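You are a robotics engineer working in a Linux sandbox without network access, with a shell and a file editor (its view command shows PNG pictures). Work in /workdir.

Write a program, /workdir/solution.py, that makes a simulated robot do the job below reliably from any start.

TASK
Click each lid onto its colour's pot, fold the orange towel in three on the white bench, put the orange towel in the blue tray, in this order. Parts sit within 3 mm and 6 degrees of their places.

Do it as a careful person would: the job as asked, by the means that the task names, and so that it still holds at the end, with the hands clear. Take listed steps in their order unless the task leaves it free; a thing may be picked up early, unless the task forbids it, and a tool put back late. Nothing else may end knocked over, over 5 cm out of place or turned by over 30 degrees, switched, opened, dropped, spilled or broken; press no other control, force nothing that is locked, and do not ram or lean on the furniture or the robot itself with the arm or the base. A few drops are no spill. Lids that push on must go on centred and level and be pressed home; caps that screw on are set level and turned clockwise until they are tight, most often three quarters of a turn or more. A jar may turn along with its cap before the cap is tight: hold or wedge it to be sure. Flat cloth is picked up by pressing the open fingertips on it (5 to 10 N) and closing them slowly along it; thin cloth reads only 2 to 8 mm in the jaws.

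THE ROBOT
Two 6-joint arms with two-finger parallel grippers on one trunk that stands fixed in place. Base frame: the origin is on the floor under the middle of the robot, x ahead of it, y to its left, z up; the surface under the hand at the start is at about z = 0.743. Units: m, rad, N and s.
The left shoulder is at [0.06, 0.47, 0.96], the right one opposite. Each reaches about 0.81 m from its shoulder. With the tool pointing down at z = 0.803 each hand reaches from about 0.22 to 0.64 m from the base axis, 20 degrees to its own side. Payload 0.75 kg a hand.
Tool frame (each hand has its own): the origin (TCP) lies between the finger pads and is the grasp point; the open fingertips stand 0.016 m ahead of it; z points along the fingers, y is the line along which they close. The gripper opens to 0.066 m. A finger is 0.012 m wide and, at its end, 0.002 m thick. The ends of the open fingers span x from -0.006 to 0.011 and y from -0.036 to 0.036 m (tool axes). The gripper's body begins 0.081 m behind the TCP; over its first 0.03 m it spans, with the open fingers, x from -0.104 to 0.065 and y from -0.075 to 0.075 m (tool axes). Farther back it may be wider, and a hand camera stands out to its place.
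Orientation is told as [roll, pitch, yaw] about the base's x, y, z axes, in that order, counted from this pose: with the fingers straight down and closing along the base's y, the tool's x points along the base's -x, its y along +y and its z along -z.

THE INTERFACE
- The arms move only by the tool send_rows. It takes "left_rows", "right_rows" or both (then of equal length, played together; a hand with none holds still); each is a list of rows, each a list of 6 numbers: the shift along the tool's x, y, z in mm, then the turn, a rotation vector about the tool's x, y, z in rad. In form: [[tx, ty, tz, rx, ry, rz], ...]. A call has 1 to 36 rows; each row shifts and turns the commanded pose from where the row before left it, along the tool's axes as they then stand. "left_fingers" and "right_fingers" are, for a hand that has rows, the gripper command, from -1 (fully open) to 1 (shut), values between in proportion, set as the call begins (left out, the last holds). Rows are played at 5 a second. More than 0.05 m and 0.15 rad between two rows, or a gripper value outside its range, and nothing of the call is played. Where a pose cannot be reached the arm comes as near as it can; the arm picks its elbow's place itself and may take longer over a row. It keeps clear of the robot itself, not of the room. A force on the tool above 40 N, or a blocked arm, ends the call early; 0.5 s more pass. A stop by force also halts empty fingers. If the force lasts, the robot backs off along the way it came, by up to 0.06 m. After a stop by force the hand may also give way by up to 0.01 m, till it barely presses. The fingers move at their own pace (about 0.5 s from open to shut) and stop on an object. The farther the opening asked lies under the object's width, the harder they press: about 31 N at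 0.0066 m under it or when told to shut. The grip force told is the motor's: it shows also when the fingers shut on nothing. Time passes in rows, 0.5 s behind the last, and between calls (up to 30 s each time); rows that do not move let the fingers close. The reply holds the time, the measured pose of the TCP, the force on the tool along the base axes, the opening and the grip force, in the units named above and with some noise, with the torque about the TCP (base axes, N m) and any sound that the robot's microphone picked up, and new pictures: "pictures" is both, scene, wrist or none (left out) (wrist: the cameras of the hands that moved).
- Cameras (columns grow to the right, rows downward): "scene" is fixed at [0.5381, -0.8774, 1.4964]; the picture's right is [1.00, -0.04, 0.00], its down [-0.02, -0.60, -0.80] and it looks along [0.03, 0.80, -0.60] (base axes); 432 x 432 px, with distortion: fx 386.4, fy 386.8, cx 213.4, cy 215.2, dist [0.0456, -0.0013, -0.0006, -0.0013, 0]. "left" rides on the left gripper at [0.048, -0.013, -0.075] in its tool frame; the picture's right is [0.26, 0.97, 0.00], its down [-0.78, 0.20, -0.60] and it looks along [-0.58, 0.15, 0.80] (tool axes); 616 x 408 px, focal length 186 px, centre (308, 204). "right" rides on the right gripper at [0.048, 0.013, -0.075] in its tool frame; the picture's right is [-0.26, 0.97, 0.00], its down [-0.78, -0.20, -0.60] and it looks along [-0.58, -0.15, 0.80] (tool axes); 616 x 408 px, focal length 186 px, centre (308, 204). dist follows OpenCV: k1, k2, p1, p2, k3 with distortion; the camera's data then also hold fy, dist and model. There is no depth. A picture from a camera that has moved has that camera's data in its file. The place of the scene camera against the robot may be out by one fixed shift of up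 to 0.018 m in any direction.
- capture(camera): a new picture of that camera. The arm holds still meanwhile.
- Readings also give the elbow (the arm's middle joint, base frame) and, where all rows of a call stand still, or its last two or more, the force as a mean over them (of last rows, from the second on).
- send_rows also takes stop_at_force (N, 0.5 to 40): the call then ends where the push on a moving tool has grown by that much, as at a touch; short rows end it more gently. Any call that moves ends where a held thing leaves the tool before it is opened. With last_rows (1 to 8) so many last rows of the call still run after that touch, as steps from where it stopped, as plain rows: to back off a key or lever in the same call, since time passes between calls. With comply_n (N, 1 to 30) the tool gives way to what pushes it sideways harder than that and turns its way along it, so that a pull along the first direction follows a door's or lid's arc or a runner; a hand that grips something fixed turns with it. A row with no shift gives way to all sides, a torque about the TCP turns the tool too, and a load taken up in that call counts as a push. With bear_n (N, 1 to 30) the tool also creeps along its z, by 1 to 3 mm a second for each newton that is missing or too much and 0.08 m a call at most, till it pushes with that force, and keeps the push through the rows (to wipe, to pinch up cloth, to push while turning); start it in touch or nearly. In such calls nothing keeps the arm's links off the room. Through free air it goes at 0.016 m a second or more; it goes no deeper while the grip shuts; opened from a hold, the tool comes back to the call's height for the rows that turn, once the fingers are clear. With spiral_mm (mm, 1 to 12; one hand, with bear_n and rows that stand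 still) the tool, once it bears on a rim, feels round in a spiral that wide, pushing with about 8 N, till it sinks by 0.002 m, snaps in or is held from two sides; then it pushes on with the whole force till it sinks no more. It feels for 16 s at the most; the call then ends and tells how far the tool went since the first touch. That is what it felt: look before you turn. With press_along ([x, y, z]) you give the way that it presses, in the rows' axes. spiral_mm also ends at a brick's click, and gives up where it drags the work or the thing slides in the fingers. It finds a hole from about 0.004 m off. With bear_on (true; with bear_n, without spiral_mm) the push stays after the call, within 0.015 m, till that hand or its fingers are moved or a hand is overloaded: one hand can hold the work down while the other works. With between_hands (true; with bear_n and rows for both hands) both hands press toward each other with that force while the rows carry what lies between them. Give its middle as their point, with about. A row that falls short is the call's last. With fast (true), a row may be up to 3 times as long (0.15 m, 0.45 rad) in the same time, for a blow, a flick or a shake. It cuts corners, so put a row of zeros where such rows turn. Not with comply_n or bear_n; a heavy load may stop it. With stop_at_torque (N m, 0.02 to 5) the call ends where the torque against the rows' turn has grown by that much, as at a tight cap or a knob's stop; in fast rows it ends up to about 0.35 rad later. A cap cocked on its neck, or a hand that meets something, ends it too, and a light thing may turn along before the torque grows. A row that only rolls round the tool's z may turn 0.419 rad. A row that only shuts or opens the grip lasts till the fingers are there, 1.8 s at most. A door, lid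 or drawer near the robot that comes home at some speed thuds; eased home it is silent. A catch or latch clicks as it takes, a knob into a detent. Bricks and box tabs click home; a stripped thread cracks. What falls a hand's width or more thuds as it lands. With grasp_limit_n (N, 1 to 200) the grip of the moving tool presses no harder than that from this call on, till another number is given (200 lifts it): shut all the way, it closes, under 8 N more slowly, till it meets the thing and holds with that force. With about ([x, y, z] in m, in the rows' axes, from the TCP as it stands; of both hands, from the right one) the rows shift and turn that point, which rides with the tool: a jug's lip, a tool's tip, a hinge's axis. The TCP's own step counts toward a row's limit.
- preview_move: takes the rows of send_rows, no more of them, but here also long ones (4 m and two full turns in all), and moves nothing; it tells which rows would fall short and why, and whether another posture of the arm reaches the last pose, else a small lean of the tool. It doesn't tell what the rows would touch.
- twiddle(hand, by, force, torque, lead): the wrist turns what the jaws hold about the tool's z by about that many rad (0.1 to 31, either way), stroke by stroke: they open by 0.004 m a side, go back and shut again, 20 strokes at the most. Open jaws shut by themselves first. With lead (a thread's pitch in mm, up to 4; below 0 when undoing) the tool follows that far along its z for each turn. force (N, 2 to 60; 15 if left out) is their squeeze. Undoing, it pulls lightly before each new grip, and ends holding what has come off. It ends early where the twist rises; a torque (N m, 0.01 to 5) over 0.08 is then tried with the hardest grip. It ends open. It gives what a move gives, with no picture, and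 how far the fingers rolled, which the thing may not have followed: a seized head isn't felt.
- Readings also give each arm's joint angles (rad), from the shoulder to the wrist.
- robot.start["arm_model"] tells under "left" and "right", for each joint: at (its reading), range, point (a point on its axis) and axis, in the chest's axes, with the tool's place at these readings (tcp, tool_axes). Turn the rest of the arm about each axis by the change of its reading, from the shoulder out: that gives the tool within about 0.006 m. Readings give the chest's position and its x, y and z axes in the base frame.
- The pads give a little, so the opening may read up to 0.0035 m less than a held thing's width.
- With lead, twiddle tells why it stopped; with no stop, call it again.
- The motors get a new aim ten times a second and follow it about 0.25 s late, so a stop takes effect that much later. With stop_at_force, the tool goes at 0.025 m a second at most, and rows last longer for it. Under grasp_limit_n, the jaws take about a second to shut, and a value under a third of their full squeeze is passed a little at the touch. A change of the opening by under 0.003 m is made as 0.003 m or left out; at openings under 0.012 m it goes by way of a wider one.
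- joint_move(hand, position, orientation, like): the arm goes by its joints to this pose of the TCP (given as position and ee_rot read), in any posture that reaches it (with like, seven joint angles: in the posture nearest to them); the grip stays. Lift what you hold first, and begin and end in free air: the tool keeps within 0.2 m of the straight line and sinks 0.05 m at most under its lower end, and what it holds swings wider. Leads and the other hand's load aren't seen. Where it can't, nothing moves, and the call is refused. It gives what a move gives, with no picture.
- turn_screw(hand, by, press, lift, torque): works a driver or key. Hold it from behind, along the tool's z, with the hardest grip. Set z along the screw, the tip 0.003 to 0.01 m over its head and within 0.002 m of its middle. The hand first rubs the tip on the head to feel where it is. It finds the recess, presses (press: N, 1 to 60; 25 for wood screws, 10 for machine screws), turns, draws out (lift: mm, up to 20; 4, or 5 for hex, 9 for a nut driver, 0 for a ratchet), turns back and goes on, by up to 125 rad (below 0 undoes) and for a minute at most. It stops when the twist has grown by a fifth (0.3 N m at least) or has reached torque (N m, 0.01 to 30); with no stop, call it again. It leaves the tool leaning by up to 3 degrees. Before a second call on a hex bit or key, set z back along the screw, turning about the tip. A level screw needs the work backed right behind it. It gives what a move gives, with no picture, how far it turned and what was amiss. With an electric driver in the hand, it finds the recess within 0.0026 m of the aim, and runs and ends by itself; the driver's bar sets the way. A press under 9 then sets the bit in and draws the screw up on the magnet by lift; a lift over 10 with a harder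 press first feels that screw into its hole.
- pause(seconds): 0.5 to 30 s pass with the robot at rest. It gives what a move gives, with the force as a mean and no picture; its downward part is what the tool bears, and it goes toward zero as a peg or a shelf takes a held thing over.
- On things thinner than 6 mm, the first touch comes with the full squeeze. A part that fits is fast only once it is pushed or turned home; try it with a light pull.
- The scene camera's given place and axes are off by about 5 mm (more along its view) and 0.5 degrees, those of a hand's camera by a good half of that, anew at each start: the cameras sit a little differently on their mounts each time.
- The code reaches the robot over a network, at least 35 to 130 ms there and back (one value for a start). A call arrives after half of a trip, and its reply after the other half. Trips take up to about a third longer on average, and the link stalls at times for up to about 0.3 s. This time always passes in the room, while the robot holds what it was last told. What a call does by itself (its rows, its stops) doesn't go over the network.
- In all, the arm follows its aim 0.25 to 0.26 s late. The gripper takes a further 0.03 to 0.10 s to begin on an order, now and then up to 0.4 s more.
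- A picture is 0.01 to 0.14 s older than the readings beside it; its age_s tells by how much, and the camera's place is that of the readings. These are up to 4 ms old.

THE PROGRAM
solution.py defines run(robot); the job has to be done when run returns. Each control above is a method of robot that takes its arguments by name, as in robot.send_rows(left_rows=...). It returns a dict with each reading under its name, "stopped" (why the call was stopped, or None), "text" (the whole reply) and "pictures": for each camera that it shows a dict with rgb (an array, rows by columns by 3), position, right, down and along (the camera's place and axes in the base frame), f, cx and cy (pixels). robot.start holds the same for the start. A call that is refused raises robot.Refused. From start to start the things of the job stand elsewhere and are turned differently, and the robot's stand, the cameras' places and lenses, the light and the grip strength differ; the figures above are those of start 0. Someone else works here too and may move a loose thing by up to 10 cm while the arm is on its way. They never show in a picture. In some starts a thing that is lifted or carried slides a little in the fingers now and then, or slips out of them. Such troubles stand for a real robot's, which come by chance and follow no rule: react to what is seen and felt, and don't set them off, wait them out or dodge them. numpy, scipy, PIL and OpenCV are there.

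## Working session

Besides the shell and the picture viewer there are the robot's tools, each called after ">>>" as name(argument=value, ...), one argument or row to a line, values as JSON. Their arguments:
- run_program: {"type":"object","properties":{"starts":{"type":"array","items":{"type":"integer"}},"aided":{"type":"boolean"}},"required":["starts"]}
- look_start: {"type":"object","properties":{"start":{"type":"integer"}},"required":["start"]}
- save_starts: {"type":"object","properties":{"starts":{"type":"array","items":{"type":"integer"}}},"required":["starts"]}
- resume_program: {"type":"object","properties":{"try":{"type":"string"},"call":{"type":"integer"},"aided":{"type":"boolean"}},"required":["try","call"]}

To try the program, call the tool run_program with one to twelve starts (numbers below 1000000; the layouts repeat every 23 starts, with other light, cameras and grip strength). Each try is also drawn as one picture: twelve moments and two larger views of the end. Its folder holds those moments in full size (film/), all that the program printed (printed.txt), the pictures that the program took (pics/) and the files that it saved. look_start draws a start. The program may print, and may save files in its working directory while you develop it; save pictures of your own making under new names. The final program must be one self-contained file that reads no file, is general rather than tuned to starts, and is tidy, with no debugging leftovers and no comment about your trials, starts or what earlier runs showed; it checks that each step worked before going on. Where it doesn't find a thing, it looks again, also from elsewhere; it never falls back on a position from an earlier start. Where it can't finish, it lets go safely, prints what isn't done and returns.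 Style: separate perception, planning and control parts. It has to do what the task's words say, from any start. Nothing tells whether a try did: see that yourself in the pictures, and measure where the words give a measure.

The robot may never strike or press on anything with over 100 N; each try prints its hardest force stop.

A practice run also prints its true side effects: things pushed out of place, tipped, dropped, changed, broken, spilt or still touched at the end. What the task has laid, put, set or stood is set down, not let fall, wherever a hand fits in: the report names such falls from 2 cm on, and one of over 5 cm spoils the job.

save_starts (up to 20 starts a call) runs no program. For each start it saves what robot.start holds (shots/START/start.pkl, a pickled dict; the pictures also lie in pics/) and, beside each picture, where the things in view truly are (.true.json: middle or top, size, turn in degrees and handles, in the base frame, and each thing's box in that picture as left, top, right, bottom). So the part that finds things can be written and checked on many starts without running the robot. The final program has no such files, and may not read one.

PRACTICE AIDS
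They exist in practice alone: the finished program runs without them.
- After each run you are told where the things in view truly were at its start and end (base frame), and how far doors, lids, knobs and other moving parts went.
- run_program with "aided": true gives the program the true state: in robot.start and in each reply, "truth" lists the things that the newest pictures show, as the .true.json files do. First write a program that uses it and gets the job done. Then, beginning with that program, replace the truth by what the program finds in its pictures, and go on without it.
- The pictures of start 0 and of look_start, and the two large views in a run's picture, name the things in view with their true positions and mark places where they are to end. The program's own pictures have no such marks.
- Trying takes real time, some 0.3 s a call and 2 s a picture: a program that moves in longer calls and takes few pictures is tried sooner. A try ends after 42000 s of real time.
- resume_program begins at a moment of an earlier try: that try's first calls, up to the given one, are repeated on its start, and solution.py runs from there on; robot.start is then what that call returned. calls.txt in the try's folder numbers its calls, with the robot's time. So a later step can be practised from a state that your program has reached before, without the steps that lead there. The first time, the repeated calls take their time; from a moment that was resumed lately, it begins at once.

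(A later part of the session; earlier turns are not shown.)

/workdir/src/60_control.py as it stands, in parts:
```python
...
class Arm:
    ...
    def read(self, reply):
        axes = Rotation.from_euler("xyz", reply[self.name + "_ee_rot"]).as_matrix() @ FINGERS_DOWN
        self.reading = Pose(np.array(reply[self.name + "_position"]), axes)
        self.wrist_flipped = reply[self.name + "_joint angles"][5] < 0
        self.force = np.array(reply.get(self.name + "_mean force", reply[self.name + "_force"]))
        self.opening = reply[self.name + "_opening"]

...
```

>>> run_program(
  starts=[4,5,7,10,15,22,12,19],
  aided=true,
)

```text
start 4: the program ran to its end; ended at 334 s after 264 calls; force stops 0; side effects: none; picture: runs/016_start4/film.png
truly, at the start (base frame, m): paint pot block middle [0.74, 0.383, 0.768], turned 101.0 degrees; purple pot lid middle [0.364, 0.132, 0.749], turned 177.0 degrees; green pot lid middle [0.468, 0.438, 0.749], turned -175.0 degrees; yellow pot lid middle [0.578, 0.199, 0.749], turned -101.0 degrees; red pot lid middle [0.462, 0.213, 0.749], turned -174.0 degrees; blue pot lid middle [0.475, 0.345, 0.749], turned -57.0 degrees; orange towel middle [0.525, -0.005, 0.761], its own corners [[0.447, 0.044, 0.742], [0.526, 0.08, 0.77], [0.601, 0.005, 0.742], [0.458, -0.093, 0.753]], 25% lying open; white bench top [0.595, 0.03, 0.741], turned -94.0 degrees; blue tray top [0.451, -0.331, 0.745], turned -94.0 degrees; blue tray middle [0.451, -0.331, 0.759], turned -94.0 degrees
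truly, at the end (base frame, m): paint pot block middle [0.786, 0.388, 0.768], turned 107.0 degrees; purple pot lid middle [0.75, 0.319, 0.79], turned -112.0 degrees; green pot lid middle [0.528, 0.416, 0.749], turned -9.0 degrees; yellow pot lid middle [0.855, 0.352, 0.79], turned -83.0 degrees; red pot lid middle [0.822, 0.457, 0.79], turned -97.0 degrees; blue pot lid middle [0.786, 0.388, 0.79], turned 0.0 degrees; orange towel middle [0.525, -0.005, 0.761], its own corners [[0.447, 0.044, 0.742], [0.526, 0.08, 0.77], [0.601, 0.005, 0.742], [0.458, -0.093, 0.753]], 25% lying open; white bench top [0.595, 0.03, 0.741], turned -94.0 degrees; blue tray top [0.451, -0.331, 0.745], turned -94.0 degrees; blue tray middle [0.451, -0.331, 0.759], turned -94.0 degrees

start 5: the program ran to its end; ended at 227 s after 188 calls; force stops 0; side effects: none; picture: runs/016_start5/film.png
truly, at the start (base frame, m): paint pot block middle [0.616, 0.425, 0.771], turned 161.0 degrees; purple pot lid middle [0.556, 0.174, 0.752], turned 98.0 degrees; green pot lid middle [0.42, 0.333, 0.752], turned 150.0 degrees; yellow pot lid middle [0.309, 0.142, 0.752], turned -116.0 degrees; red pot lid middle [0.433, 0.142, 0.752], turned 125.0 degrees; blue pot lid middle [0.399, 0.439, 0.752], turned 117.0 degrees; orange towel middle [0.412, -0.048, 0.763], its own corners [[0.332, 0.0, 0.745], [0.48, 0.038, 0.745], [0.513, -0.063, 0.745], [0.364, -0.192, 0.745]], 28% lying open; white bench top [0.57, 0.001, 0.744], turned -97.0 degrees; blue tray top [0.407, -0.352, 0.748], turned -97.0 degrees; blue tray middle [0.407, -0.352, 0.761], turned -97.0 degrees
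truly, at the end (base frame, m): paint pot block middle [0.618, 0.425, 0.771], turned 161.0 degrees; purple pot lid middle [0.652, 0.355, 0.793], turned 117.0 degrees; green pot lid middle [0.548, 0.392, 0.793], turned 167.0 degrees; yellow pot lid middle [0.688, 0.459, 0.793], turned -62.0 degrees; red pot lid middle [0.585, 0.495, 0.793], turned 170.0 degrees; blue pot lid middle [0.618, 0.425, 0.793], turned 121.0 degrees; orange towel middle [0.412, -0.048, 0.763], its own corners [[0.332, 0.0, 0.745], [0.48, 0.038, 0.745], [0.513, -0.063, 0.745], [0.364, -0.192, 0.745]], 28% lying open; white bench top [0.57, 0.001, 0.744], turned -97.0 degrees; blue tray top [0.407, -0.352, 0.748], turned -97.0 degrees; blue tray middle [0.407, -0.352, 0.761], turned -97.0 degrees

start 7: the program ran to its end; ended at 321 s after 254 calls; force stops 1, the hardest at 40 N; side effects: none; picture: runs/016_start7/film.png
truly, at the start (base frame, m): paint pot block middle [0.717, 0.225, 0.768], turned -129.0 degrees; purple pot lid middle [0.37, 0.071, 0.749], turned 36.0 degrees; green pot lid middle [0.422, 0.55, 0.749], turned 118.0 degrees; yellow pot lid middle [0.544, 0.142, 0.749], turned -178.0 degrees; red pot lid middle [0.529, 0.332, 0.749], turned -169.0 degrees; blue pot lid middle [0.433, 0.431, 0.749], turned -3.0 degrees; orange towel middle [0.559, -0.036, 0.762], its own corners [[0.465, 0.012, 0.747], [0.552, 0.046, 0.769], [0.608, 0.004, 0.742], [0.517, -0.165, 0.742]], 24% lying open; blue tray top [0.441, -0.34, 0.745], turned -97.0 degrees; blue tray middle [0.441, -0.34, 0.758], turned -97.0 degrees
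truly, at the end (base frame, m): paint pot block middle [0.713, 0.226, 0.768], turned -129.0 degrees; purple pot lid middle [0.79, 0.234, 0.79], turned 78.0 degrees; green pot lid middle [0.721, 0.149, 0.79], turned 39.0 degrees; yellow pot lid middle [0.705, 0.304, 0.79], turned -160.0 degrees; red pot lid middle [0.636, 0.218, 0.79], turned -178.0 degrees; blue pot lid middle [0.713, 0.226, 0.79], turned 15.0 degrees; orange towel middle [0.559, -0.036, 0.762], its own corners [[0.465, 0.012, 0.747], [0.552, 0.046, 0.769], [0.608, 0.004, 0.742], [0.517, -0.165, 0.742]], 24% lying open; white bench top [0.605, 0.012, 0.741], turned -97.0 degrees; blue tray top [0.441, -0.34, 0.745], turned -97.0 degrees; blue tray middle [0.441, -0.34, 0.758], turned -97.0 degrees

start 10: the program ran to its end; ended at 266 s after 216 calls; force stops 0; side effects: none; picture: runs/016_start10/film.png
truly, at the start (base frame, m): paint pot block middle [0.61, 0.273, 0.767], turned -174.0 degrees; purple pot lid middle [0.315, 0.451, 0.748], turned 136.0 degrees; green pot lid middle [0.437, 0.494, 0.748], turned -144.0 degrees; yellow pot lid middle [0.318, 0.134, 0.748], turned -15.0 degrees; red pot lid middle [0.41, 0.238, 0.748], turned 157.0 degrees; blue pot lid middle [0.291, 0.295, 0.748], turned 137.0 degrees; orange towel middle [0.462, -0.019, 0.76], its own corners [[0.37, -0.014, 0.741], [0.481, 0.078, 0.741], [0.536, 0.016, 0.741], [0.443, -0.166, 0.743]], 28% lying open; white bench top [0.571, 0.039, 0.74], turned -92.0 degrees; blue tray top [0.435, -0.326, 0.744], turned -92.0 degrees; blue tray middle [0.435, -0.326, 0.758], turned -92.0 degrees
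truly, at the end (base frame, m): paint pot block middle [0.616, 0.27, 0.767], turned -171.0 degrees; purple pot lid middle [0.678, 0.224, 0.789], turned -174.0 degrees; green pot lid middle [0.57, 0.207, 0.789], turned -178.0 degrees; yellow pot lid middle [0.662, 0.333, 0.789], turned 21.0 degrees; red pot lid middle [0.553, 0.316, 0.789], turned 178.0 degrees; blue pot lid middle [0.616, 0.27, 0.789], turned 156.0 degrees; orange towel middle [0.462, -0.019, 0.76], its own corners [[0.37, -0.014, 0.741], [0.481, 0.078, 0.741], [0.536, 0.016, 0.741], [0.443, -0.166, 0.743]], 28% lying open; white bench top [0.571, 0.039, 0.74], turned -92.0 degrees; blue tray top [0.435, -0.326, 0.744], turned -92.0 degrees; blue tray middle [0.435, -0.326, 0.758], turned -92.0 degrees

start 15: the program ran to its end; ended at 261 s after 204 calls; force stops 0; side effects: none; picture: runs/016_start15/film.png
truly, at the start (base frame, m): paint pot block middle [0.657, 0.445, 0.762], turned -88.0 degrees; purple pot lid middle [0.557, 0.283, 0.743], turned 43.0 degrees; green pot lid middle [0.521, 0.55, 0.743], turned -170.0 degrees; yellow pot lid middle [0.612, 0.194, 0.743], turned -163.0 degrees; red pot lid middle [0.412, 0.204, 0.743], turned 180.0 degrees; blue pot lid middle [0.369, 0.639, 0.743], turned -126.0 degrees; orange towel middle [0.471, 0.035, 0.754], its own corners [[0.375, 0.087, 0.748], [0.536, 0.104, 0.735], [0.551, 0.035, 0.735], [0.406, -0.088, 0.737]], 28% lying open; white bench top [0.592, 0.067, 0.735], turned -96.0 degrees; blue tray top [0.437, -0.29, 0.739], turned -96.0 degrees; blue tray middle [0.437, -0.29, 0.752], turned -96.0 degrees
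truly, at the end (base frame, m): paint pot block middle [0.66, 0.445, 0.762], turned -87.0 degrees; purple pot lid middle [0.713, 0.502, 0.784], turned 68.0 degrees; green pot lid middle [0.718, 0.392, 0.784], turned -158.0 degrees; yellow pot lid middle [0.603, 0.497, 0.784], turned -132.0 degrees; red pot lid middle [0.608, 0.387, 0.784], turned -152.0 degrees; blue pot lid middle [0.66, 0.445, 0.784], turned 142.0 degrees; orange towel middle [0.471, 0.035, 0.754], its own corners [[0.375, 0.087, 0.748], [0.536, 0.104, 0.735], [0.551, 0.035, 0.735], [0.406, -0.088, 0.737]], 28% lying open; white bench top [0.592, 0.067, 0.735], turned -96.0 degrees; blue tray top [0.437, -0.29, 0.739], turned -96.0 degrees; blue tray middle [0.437, -0.29, 0.752], turned -96.0 degrees

start 22: the program ran to its end; ended at 217 s after 168 calls; force stops 0; side effects: none; picture: runs/016_start22/film.png
truly, at the start (base frame, m): paint pot block middle [0.526, 0.763, 0.775], turned 160.0 degrees; purple pot lid middle [0.262, 0.604, 0.756], turned -96.0 degrees; green pot lid middle [0.304, 0.9, 0.756], turned 125.0 degrees; yellow pot lid middle [0.334, 0.625, 0.756], turned -86.0 degrees; red pot lid middle [0.533, 0.561, 0.756], turned 170.0 degrees; blue pot lid middle [0.327, 0.807, 0.756], turned -20.0 degrees; orange towel middle [0.497, 0.308, 0.768], its own corners [[0.411, 0.38, 0.749], [0.558, 0.379, 0.749], [0.567, 0.301, 0.749], [0.437, 0.186, 0.749]], 26% lying open; white bench top [0.547, 0.371, 0.748], turned -88.0 degrees; blue tray top [0.44, -0.002, 0.752], turned -88.0 degrees; blue tray middle [0.44, -0.002, 0.766], turned -88.0 degrees
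truly, at the end (base frame, m): paint pot block middle [0.527, 0.764, 0.775], turned 159.0 degrees; purple pot lid middle [0.558, 0.693, 0.797], turned -106.0 degrees; green pot lid middle [0.456, 0.732, 0.797], turned 37.0 degrees; yellow pot lid middle [0.598, 0.795, 0.797], turned -21.0 degrees; red pot lid middle [0.495, 0.835, 0.797], turned -156.0 degrees; blue pot lid middle [0.527, 0.764, 0.797], turned -40.0 degrees; orange towel middle [0.497, 0.308, 0.768], its own corners [[0.411, 0.38, 0.749], [0.558, 0.379, 0.749], [0.567, 0.301, 0.749], [0.437, 0.186, 0.749]], 26% lying open; white bench top [0.547, 0.371, 0.748], turned -88.0 degrees; blue tray top [0.44, -0.002, 0.752], turned -88.0 degrees; yellow t-shirt middle [0.51, -0.734, 0.75], its own corners (two of the hem, then the upper outer ends) [[0.273, -0.576, 0.75], [0.284, -0.909, 0.75], [0.633, -0.983, 0.751], [0.617, -0.478, 0.751]], the middle of its top edge [0.713, -0.728, 0.75], 100% lying open

start 12: the program ran to its end; ended at 207 s after 169 calls; force stops 0; side effects: none; picture: runs/016_start12/film.png
truly, at the start (base frame, m): paint pot block middle [0.594, 0.399, 0.775], turned 12.0 degrees; purple pot lid middle [0.427, 0.217, 0.756], turned 35.0 degrees; green pot lid middle [0.416, 0.434, 0.756], turned 65.0 degrees; yellow pot lid middle [0.4, 0.015, 0.756], turned 119.0 degrees; red pot lid middle [0.633, 0.181, 0.756], turned 166.0 degrees; blue pot lid middle [0.428, 0.342, 0.756], turned 90.0 degrees; orange towel middle [0.593, -0.079, 0.769], its own corners [[0.531, -0.017, 0.749], [0.617, 0.007, 0.776], [0.669, -0.109, 0.749], [0.535, -0.177, 0.772]], 23% lying open; white bench top [0.663, -0.021, 0.748], turned -95.0 degrees; blue tray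 top [0.513, -0.38, 0.752], turned -95.0 degrees; blue tray middle [0.513, -0.38, 0.765], turned -95.0 degrees
truly, at the end (base frame, m): paint pot block middle [0.599, 0.397, 0.775], turned 13.0 degrees; purple pot lid middle [0.533, 0.439, 0.797], turned 69.0 degrees; green pot lid middle [0.641, 0.463, 0.797], turned 73.0 degrees; yellow pot lid middle [0.557, 0.332, 0.797], turned 158.0 degrees; red pot lid middle [0.664, 0.355, 0.797], turned -177.0 degrees; blue pot lid middle [0.599, 0.397, 0.797], turned 101.0 degrees; orange towel middle [0.593, -0.079, 0.769], its own corners [[0.531, -0.017, 0.749], [0.617, 0.007, 0.776], [0.669, -0.109, 0.749], [0.535, -0.177, 0.772]], 23% lying open; white bench top [0.663, -0.021, 0.748], turned -95.0 degrees; blue tray top [0.513, -0.38, 0.752], turned -95.0 degrees; blue tray middle [0.513, -0.38, 0.765], turned -95.0 degrees

start 19: the program ran to its end; ended at 271 s after 213 calls; force stops 0; side effects: none; picture: runs/016_start19/film.png
truly, at the start (base frame, m): paint pot block middle [0.711, 0.432, 0.777], turned 78.0 degrees; purple pot lid middle [0.555, 0.588, 0.758], turned 20.0 degrees; green pot lid middle [0.557, 0.281, 0.758], turned -137.0 degrees; yellow pot lid middle [0.386, 0.393, 0.758], turned -159.0 degrees; red pot lid middle [0.376, 0.521, 0.758], turned 114.0 degrees; blue pot lid middle [0.466, 0.223, 0.758], turned -5.0 degrees; orange towel middle [0.536, 0.088, 0.769], its own corners [[0.435, 0.112, 0.754], [0.56, 0.201, 0.751], [0.63, 0.112, 0.751], [0.525, -0.069, 0.751]], 32% lying open; white bench top [0.603, 0.093, 0.75], turned -95.0 degrees; blue tray top [0.451, -0.265, 0.754], turned -95.0 degrees; blue tray middle [0.451, -0.265, 0.767], turned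 -95.0 degrees
truly, at the end (base frame, m): paint pot block middle [0.72, 0.427, 0.777], turned 74.0 degrees; purple pot lid middle [0.652, 0.388, 0.799], turned -7.0 degrees; green pot lid middle [0.682, 0.494, 0.799], turned -118.0 degrees; yellow pot lid middle [0.758, 0.359, 0.799], turned 165.0 degrees; red pot lid middle [0.788, 0.465, 0.799], turned 67.0 degrees; blue pot lid middle [0.72, 0.427, 0.799], turned -7.0 degrees; orange towel middle [0.536, 0.088, 0.769], its own corners [[0.435, 0.112, 0.754], [0.56, 0.201, 0.751], [0.63, 0.112, 0.751], [0.525, -0.069, 0.751]], 32% lying open; white bench top [0.603, 0.093, 0.75], turned -95.0 degrees; blue tray top [0.451, -0.265, 0.754], turned -95.0 degrees; blue tray middle [0.451, -0.265, 0.767], turned -95.0 degrees
```

```bash
cd /workdir; for s in 4 7; do echo == $s; grep -v "> hook\|< hook True" runs/016_start$s/log.txt | sed 's/  */ /g; s/ [0-9]*s / /' | cut -c1-130; done; for s in 5 10 15 22 12 19; do echo == $s snaps $(grep -c snap runs/016_start$s/log.txt) fails $(grep -c "hook False" runs/016_start$s/log.txt) press $(grep -c "> press" runs/016_start$s/log.txt); grep "before\|reach\|unflip\|False" runs/016_start$s/log.txt | sed 's/  */ /g; s/ [0-9]*s / /; s/pot.*\]//' | cut -c1-110; tail -1 runs/016_start$s/log.txt | sed 's/\.[0-9]\{1,4\} / /g; s/  */ /g'; done
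```

```text
== 4
#7 > find_block
#10 > cap green
#24 before est [-7.7 -0.8 12.9] true [-9. -2. 14.] tilt 11 F [-0. -0. 1.] pot [644. 472.] T22
#26 after est [ 1.6 1.3 -2.8] true [ 0. 1. -2.] tilt 0 F [ 3. -0. -1.] pot [645. 472.] T11
#26 < hook False
#32 before est [-7.4 -0.9 13.9] true [-9. -1. 15.] tilt 12 F [1. 1. 1.] pot [645. 472.] T23
#34 after est [ 1.3 0.4 -5.1] true [ 1. -0. -4.] tilt 1 F [ 2. 0. -2.] pot [646. 472.] T12
#38 > press green
#46 TEXT heard: snap
#47 > cap purple
#62 before est [-6.7 -0.4 12.1] true [-7. -1. 12.] tilt 12 F [1. 0. 3.] pot [609. 468.] T36
#64 after est [ 0.5 0.1 -8.1] true [-0. -1. -8.] tilt 1 F [13. -0. -2.] pot [611. 468.] T24
#68 > press purple
#76 TEXT heard: snap
#77 > slide_block [-0.028, 0.004, 0.0]
#85 TEXT heard: pop
#88 > find_block
#91 > cap blue
#107 before est [-6.8 -0.6 13.1] true [-9. -1. 13.] tilt 12 F [ 1. -1. 3.] pot [671. 473.] T40
#109 after est [ 0.9 0.6 -6.2] true [ 0. 0. -5.] tilt 0 F [-3. 1. 1.] pot [671. 473.] T28
#113 > press blue
#115 > find_block
#118 > press blue
#120 > find_block
#123 > slide_block [-0.047, 0.001, 0.0]
#134 > find_block
#137 > cap red
#151 before est [-7.9 -0.1 13. ] true [-10. -0. 13.] tilt 12 F [0. 1. 2.] pot [738. 472.] T43
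#153 after est [ 2.1 0. -4.5] true [ 0. -0. -4.] tilt 1 F [ 5. -0. -0.] pot [739. 472.] T33
#157 > press red
#166 TEXT heard: snap
#167 > slide_block [-0.067, 0.011, 0.0]
#178 > find_block
#181 > cap yellow
#195 before est [-8.4 -0.5 11.5] true [-10. -1. 12.] tilt 11 F [-2. 0. 2.] pot [652. 471.] T35
#197 after est [ 1.7 0.7 -5.6] true [-0. -1. -5.] tilt 0 F [15. 0. -3.] pot [653. 471.] T24
#201 > press yellow
#209 TEXT heard: snap
#210 > cap blue
#225 before est [-7.7 -0.9 10.8] true [-9. -0. 11.] tilt 11 F [ 2. -1. 2.] pot [598. 476.] T19
#227 after est [ 0.3 0.1 -4.8] true [ 1. 0. -4.] tilt 1 F [10. 1. -1.] pot [598. 476.] T8
#231 > press blue
#240 TEXT heard: snap
#241 > slide_block [0.136, -0.009, -0.0]
#252 > find_block
#263 SEE heap
#264 CHECKPOINT lids
#264 [ 6.4913 0.4709 5.3464 -21.6369 -26.1234 14.2525 -3.1588 -0.1765 2.1189] [ 17.4594 -2.6417 -2.7327 -45.7116 -3.0591 -42.6627 
== 7
#7 > find_block
#11 > cap red
#25 before est [-8. -0.1 12.1] true [-9. -2. 12.] tilt 12 F [ 0. -0. 2.] pot [496. 458.] T27
#27 after est [ 1.4 0.9 -4.7] true [ 0. 0. -5.] tilt 1 F [ 6. 0. -2.] pot [498. 458.] T16
#28 TEXT heard: snap
#31 > cap yellow
#45 before est [-6.8 0.5 12.2] true [-9. -0. 12.] tilt 12 F [ 2. -0. 3.] pot [611. 468.] T40
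#47 after est [ 0.6 1.1 -7.6] true [ 0. 1. -8.] tilt 1 F [13. 1. -1.] pot [611. 468.] T28
#51 > press yellow
#59 TEXT heard: snap
#60 > slide_block [-0.042, 0.016, 0.0]
#71 > find_block
#74 > cap blue
#92 before est [-7.2 -0.9 12.7] true [-9. -1. 13.] tilt 12 F [2. 1. 2.] pot [550. 463.] T35
#94 after est [ 1.7 1.1 -3. ] true [ 1. 0. -3.] tilt 1 F [-1. -1. -1.] pot [550. 463.] T24
#94 < hook False
#100 before est [-8.7 -0.8 10.5] true [-11. -2. 10.] tilt 11 F [-6. 0. 2.] pot [549. 464.] T35
#102 after est [ 1.3 1.5 -3.3] true [ 0. 0. -3.] tilt 1 F [ 0. 0. -1.] pot [549. 464.] T24
#102 < hook False
#108 before est [-7.1 -0.8 12.5] true [-9. -1. 12.] tilt 12 F [ 3. -0. 2.] pot [551. 461.] T35
#110 after est [ 1.5 1. -5.6] true [ 0. 0. -6.] tilt 1 F [16. 0. -2.] pot [551. 461.] T24
#114 > press blue
#122 TEXT heard: snap
#123 > slide_block [-0.036, 0.018, 0.0]
#134 > find_block
#137 > cap green
#151 before est [-7.6 -0.1 10.7] true [-10. -2. 11.] tilt 12 F [-3. 0. 0.] pot [499. 443.] T35
#153 after est [ 1.1 0.6 -3.3] true [-0. -0. -3.] tilt 1 F [ 7. 0. -0.] pot [499. 443.] T24
#153 < hook False
#161 before est [-7.5 0.7 9.9] true [-10. -1. 10.] tilt 12 F [ 0. -0. 2.] pot [496. 447.] T35
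#163 after est [ 1.3 0.4 -5.1] true [ 0. -1. -4.] tilt 1 F [12. -1. -1.] pot [496. 447.] T24
#167 > press green
#175 TEXT heard: snap
#176 > slide_block [-0.037, 0.013, 0.0]
#187 > find_block
#190 > cap purple
#205 before est [-9.3 0.7 8. ] true [-11. -1. 8.] tilt 11 F [-7. 1. 2.] pot [561. 467.] T35
#207 after est [ 3.8 -0.6 1.7] true [-0. -1. 2.] tilt 1 F [ 4. 2. -1.] pot [564. 466.] T25
#207 < hook False
#213 before est [-8. -0.8 11.7] true [-11. -2. 12.] tilt 12 F [-2. 0. 2.] pot [566. 464.] T36
#215 after est [ 1.9 0.9 -5.3] true [ 0. 0. -5.] tilt 1 F [12. 0. -2.] pot [566. 464.] T25
#219 > press purple
#230 STOPPED stopped in row 2 (left hand): the force on the tool passed its limit at 40 N (the readings are from after the stop); 
#230 TEXT heard: snap
#231 > slide_block [0.112, -0.047, -0.0]
#242 > find_block
#253 SEE heap
#254 CHECKPOINT lids
#254 [ -8.8288 -2.3087 3.5674 53.7215 -36.4264 -6.5319 -3.8658 3.3226 1.5698] [-1.6299 -3.5901 -2.2162 -5.233 19.0481 -0.4685 1.49
== 5 snaps 5 fails 1 press 5
#39 before est [-7.5 0.5 12.1] true [-9. 1. 12.] tilt 12 F [-0. 1. 3.]  T15
#69 before est [-6.3 0.6 12.4] true [-8. 0. 12.] tilt 12 F [2. 1. 2.]  T15
#98 before est [-8.1 0.6 12. ] true [-10. 0. 12.] tilt 11 F [ 0. -0. 2.]  T14
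#127 before est [-7.6 -0.5 12.8] true [-10. -1. 13.] tilt 12 F [1. 0. 2.]  T19
#129 < hook False
#135 before est [-7.1 -0.9 12.1] true [-9. -2. 12.] tilt 12 F [ 1. -1. 3.]  T19
#165 before est [-9.3 -0.5 10. ] true [-12. -1. 11.] tilt 11 F [-8. 0. 1.]  T26
#188 227s [-20 4 -0 56 48 -51 8 0 1.3513] [ 0 -1 -1 -3 9 30 0 -0 -0.1262] 0.7426098108267587
== 10 snaps 5 fails 5 press 4
#25 before est [-6.7 -0.7 12.6] true [-8. -0. 13.] tilt 11 F [2. 0. 3.]  T15
#55 before est [-9.4 -0.8 10.7] true [-11. -1. 10.] tilt 11 F [-7. -1. 0.]  T15
#85 before est [-12.2 1. 9.7] true [-13. 1. 7.] tilt 10 F [-0. 0. 2.]  T16
#105 before est [-10.5 -1. 11.1] true [-11. -1. 12.] tilt 12 F [-4. -0. 1.]  T23
#135 before est [-6.3 0.8 14.6] true [-8. 1. 15.] tilt 12 F [ 0. -1. 2.]  T36
#137 < hook False
#143 before est [-7.8 -0.9 13.4] true [-9. -2. 14.] tilt 12 F [-0. 0. 2.]  T36
#145 < hook False
#154 before est [-9.4 -1.1 8. ] true [-11. -0. 9.] tilt 11 F [-8. -0. 2.]  T35
#156 < hook False
#164 before est [-8. 0.8 8.1] true [-9. 2. 9.] tilt 11 F [-7. -0. 1.]  T35
#166 < hook False
#183 before est [-9.6 0.4 7.7] true [-10. 1. 8.] tilt 12 F [-9. -0. 2.]  T34
#185 < hook False
#191 before est [-6.3 0.5 13.3] true [-7. 0. 13.] tilt 12 F [ 1. -0. 3.]  T35
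#216 266s [ 36 14 -13 -128 24 7 6 -0 2.0357] [-15 -5 2 51 4 -48 3 -0 -0.3938] 0.7394832473277289
== 15 snaps 5 fails 4 press 5
#26 before est [-6.8 0.7 13.8] true [-9. 1. 14.] tilt 11 F [1. 0. 3.]  T23
#56 before est [-7.2 -0.7 13.2] true [-9. -1. 12.] tilt 12 F [-2. 1. 3.]  T15
#85 before est [-7.5 -0.9 12.5] true [-10. -2. 12.] tilt 11 F [-1. -1. 2.]  T47
#117 before est [-8.7 -0.6 11. ] true [-10. -1. 11.] tilt 11 F [-7. -0. 1.]  T31
#119 < hook False
#125 before est [-7.8 -0.8 11.1] true [-10. -1. 11.] tilt 11 F [-0. -1. 2.]  T31
#127 < hook False
#133 before est [-7.9 -0.7 12.5] true [-11. -0. 12.] tilt 11 F [-2. -0. 2.]  T32
#135 < hook False
#141 before est [-8.4 -0. 11.9] true [-11. -0. 12.] tilt 11 F [-4. 1. 2.]  T31
#171 before est [-7.8 0.4 11.6] true [-10. -0. 11.] tilt 12 F [-3. -1. 3.]  T36
#173 < hook False
#179 before est [-6.3 -0.7 14.1] true [-8. -1. 14.] tilt 12 F [2. 0. 1.]  T36
#204 260s [ 3 3 -3 -9 -35 50 -8 0 1.1698] [-11 -1 0 38 14 -35 3 -1 0.7214] 0.7338149220541043
== 22 snaps 5 fails 0 press 5
#26 before est [-7.1 0.1 12.6] true [-8. 1. 12.] tilt 12 F [1. 0. 2.]  T39
#55 before est [-7.8 0.2 11.7] true [-10. -0. 12.] tilt 12 F [-2. -0. 2.]  T11
#85 before est [-8.2 0.5 11.3] true [-9. 0. 11.] tilt 12 F [ 3. -1. 2.]  T15
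#115 before est [-10.1 0. 9.7] true [-11. -1. 10.] tilt 12 F [-6. -0. 1.]  T15
#144 before est [-8.2 -0.1 11.5] true [-10. -1. 12.] tilt 12 F [2. 1. 2.]  T28
#168 217s [-19 7 -4 51 -3 9 -2 0 0.4148] [ 1 0 0 1 -28 -54 -3 -0 -0.1446] 0.7458324987321708
== 12 snaps 5 fails 0 press 5
#24 before est [-7.4 -0.8 13. ] true [-8. -1. 13.] tilt 11 F [-0. -1. 2.]  T15
#56 before est [-6.7 0.6 13.5] true [-8. -1. 13.] tilt 12 F [1. 1. 3.]  T16
#85 before est [-8. 0.1 12.7] true [-9. -1. 13.] tilt 11 F [ 0. -0. 2.]  T15
#115 before est [-7.8 -0. 13.3] true [-8. -0. 14.] tilt 12 F [1. 0. 2.]  T15
#144 before est [-8.7 -0.9 12.4] true [-10. -1. 12.] tilt 11 F [-2. -0. 2.]  T31
#169 207s [ 9 3 -4 -34 -36 -2 -8 0 -0.0523] [-4 -4 -0 30 49 17 9 -2 -1.7665] 0.7468932971985587
== 19 snaps 5 fails 0 press 5
#25 before est [-7.5 0.4 13.2] true [-9. 0. 13.] tilt 10 F [2. 1. 2.]  T17
#58 before est [-7.3 0.8 13.1] true [-10. 1. 13.] tilt 12 F [3. 0. 3.]  T24
#87 before est [-7.5 0.3 12.9] true [-10. 1. 13.] tilt 12 F [ 1. -0. 3.]  T35
#131 before est [-7.9 0.1 11.2] true [-10. -1. 11.] tilt 11 F [ 1. -0. 2.]  T39
#175 before est [-7.5 -0. 11.9] true [-10. -0. 12.] tilt 12 F [0. 1. 3.]  T39
#213 271s [ 20 2 0 -66 -10 5 0 -0 0.6252] [-14 -2 0 48 -33 83 -6 -1 -0.2922] 0.7473200007562041
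```

```bash
cd /workdir; for s in 10 15 5; do echo == $s; grep -B1 "hook False" runs/016_start$s/log.txt | grep after | sed 's/  */ /g; s/ [0-9]*s / /' | cut -c1-130; done; cat runs/016_start*/log.txt | grep -A4 "after" | grep -B1 "hook True\|snap" | grep after | sed 's/.*est//; s/true.*//' | tr -d '[]' | awk '{printf "%s ",$3}'; echo; for s in 4 5 7 10 12 15 19 22; do python - <<E
import re
L=open('runs/016_start$s/log.txt').read()
print($s,[int(b)-int(a) for a,b in re.findall(r'#(\d+) \d+s > press \w+\n(?:.*STOP.*\n)?#(\d+) \d+s TEXT heard: snap',L)])
E
done
```

```text
== 10
#137 after est [ 1.9 0.6 -4.2] true [ 1. 0. -4.] tilt 1 F [ 7. 1. -2.] pot [551. 451.] T25
#145 after est [ 1. 0.8 -3.3] true [ 1. 1. -2.] tilt 0 F [10. -1. -2.] pot [548. 454.] T24
#156 after est [4.7 0.9 1. ] true [4. 0. 2.] tilt 1 F [ 2. 0. -1.] pot [546. 456.] T25
#166 after est [ 3.2 0.9 -0.2] true [2. 0. 1.] tilt 1 F [11. 0. -2.] pot [551. 452.] T25
#185 after est [ 1.6 0.5 -2.8] true [ 1. -1. -2.] tilt 1 F [13. 1. -2.] pot [550. 456.] T23
== 15
#119 after est [ 1.9 -0.1 -2.4] true [ 1. -1. -2.] tilt 1 F [ 7. 1. -2.] pot [734. 467.] T21
#127 after est [ 1.9 0.6 -3.2] true [-0. 0. -2.] tilt 0 F [ 8. 1. -3.] pot [735. 466.] T20
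#135 after est [ 1.7 0.1 -3.9] true [-0. 0. -3.] tilt 1 F [14. 0. -1.] pot [735. 467.] T21
#173 after est [ 1.7 0.7 -2.7] true [ 1. 0. -2.] tilt 1 F [ 2. 1. -0.] pot [668. 469.] T25
== 5
#129 after est [ 0.7 1. -3.9] true [-0. -0. -3.] tilt 1 F [ 5. 0. -1.] pot [571. 474.] T8
-10. -8.2 -7.8 -5.4 -8. -8.8 -9.1 -8.1 -7.3 -9.5 -8.7 -8.8 -7.6 -7.4 -5.1 -6.5 -5.3 -5.9 -8.3 -6. -9.5 -9. -9.4 -6.1 -5.2 -5.1 -8.1 -6.2 -4.5 -5.6 -4.8 -10.7 -9. -7.4 -4.7 -5.1 -4.7 -7.6 -5.6 -5.1 -5.3 STOPPED 
4 [8, 8, 9, 8, 9]
5 [8, 8, 8, 9, 7]
7 [8, 8, 8, 11]
10 [9, 9, 9, 9]
12 [9, 8, 9, 8, 9]
15 [9, 8, 9, 9, 9]
19 [10, 8, 9, 9, 8]
22 [8, 9, 9, 8, 8]
```

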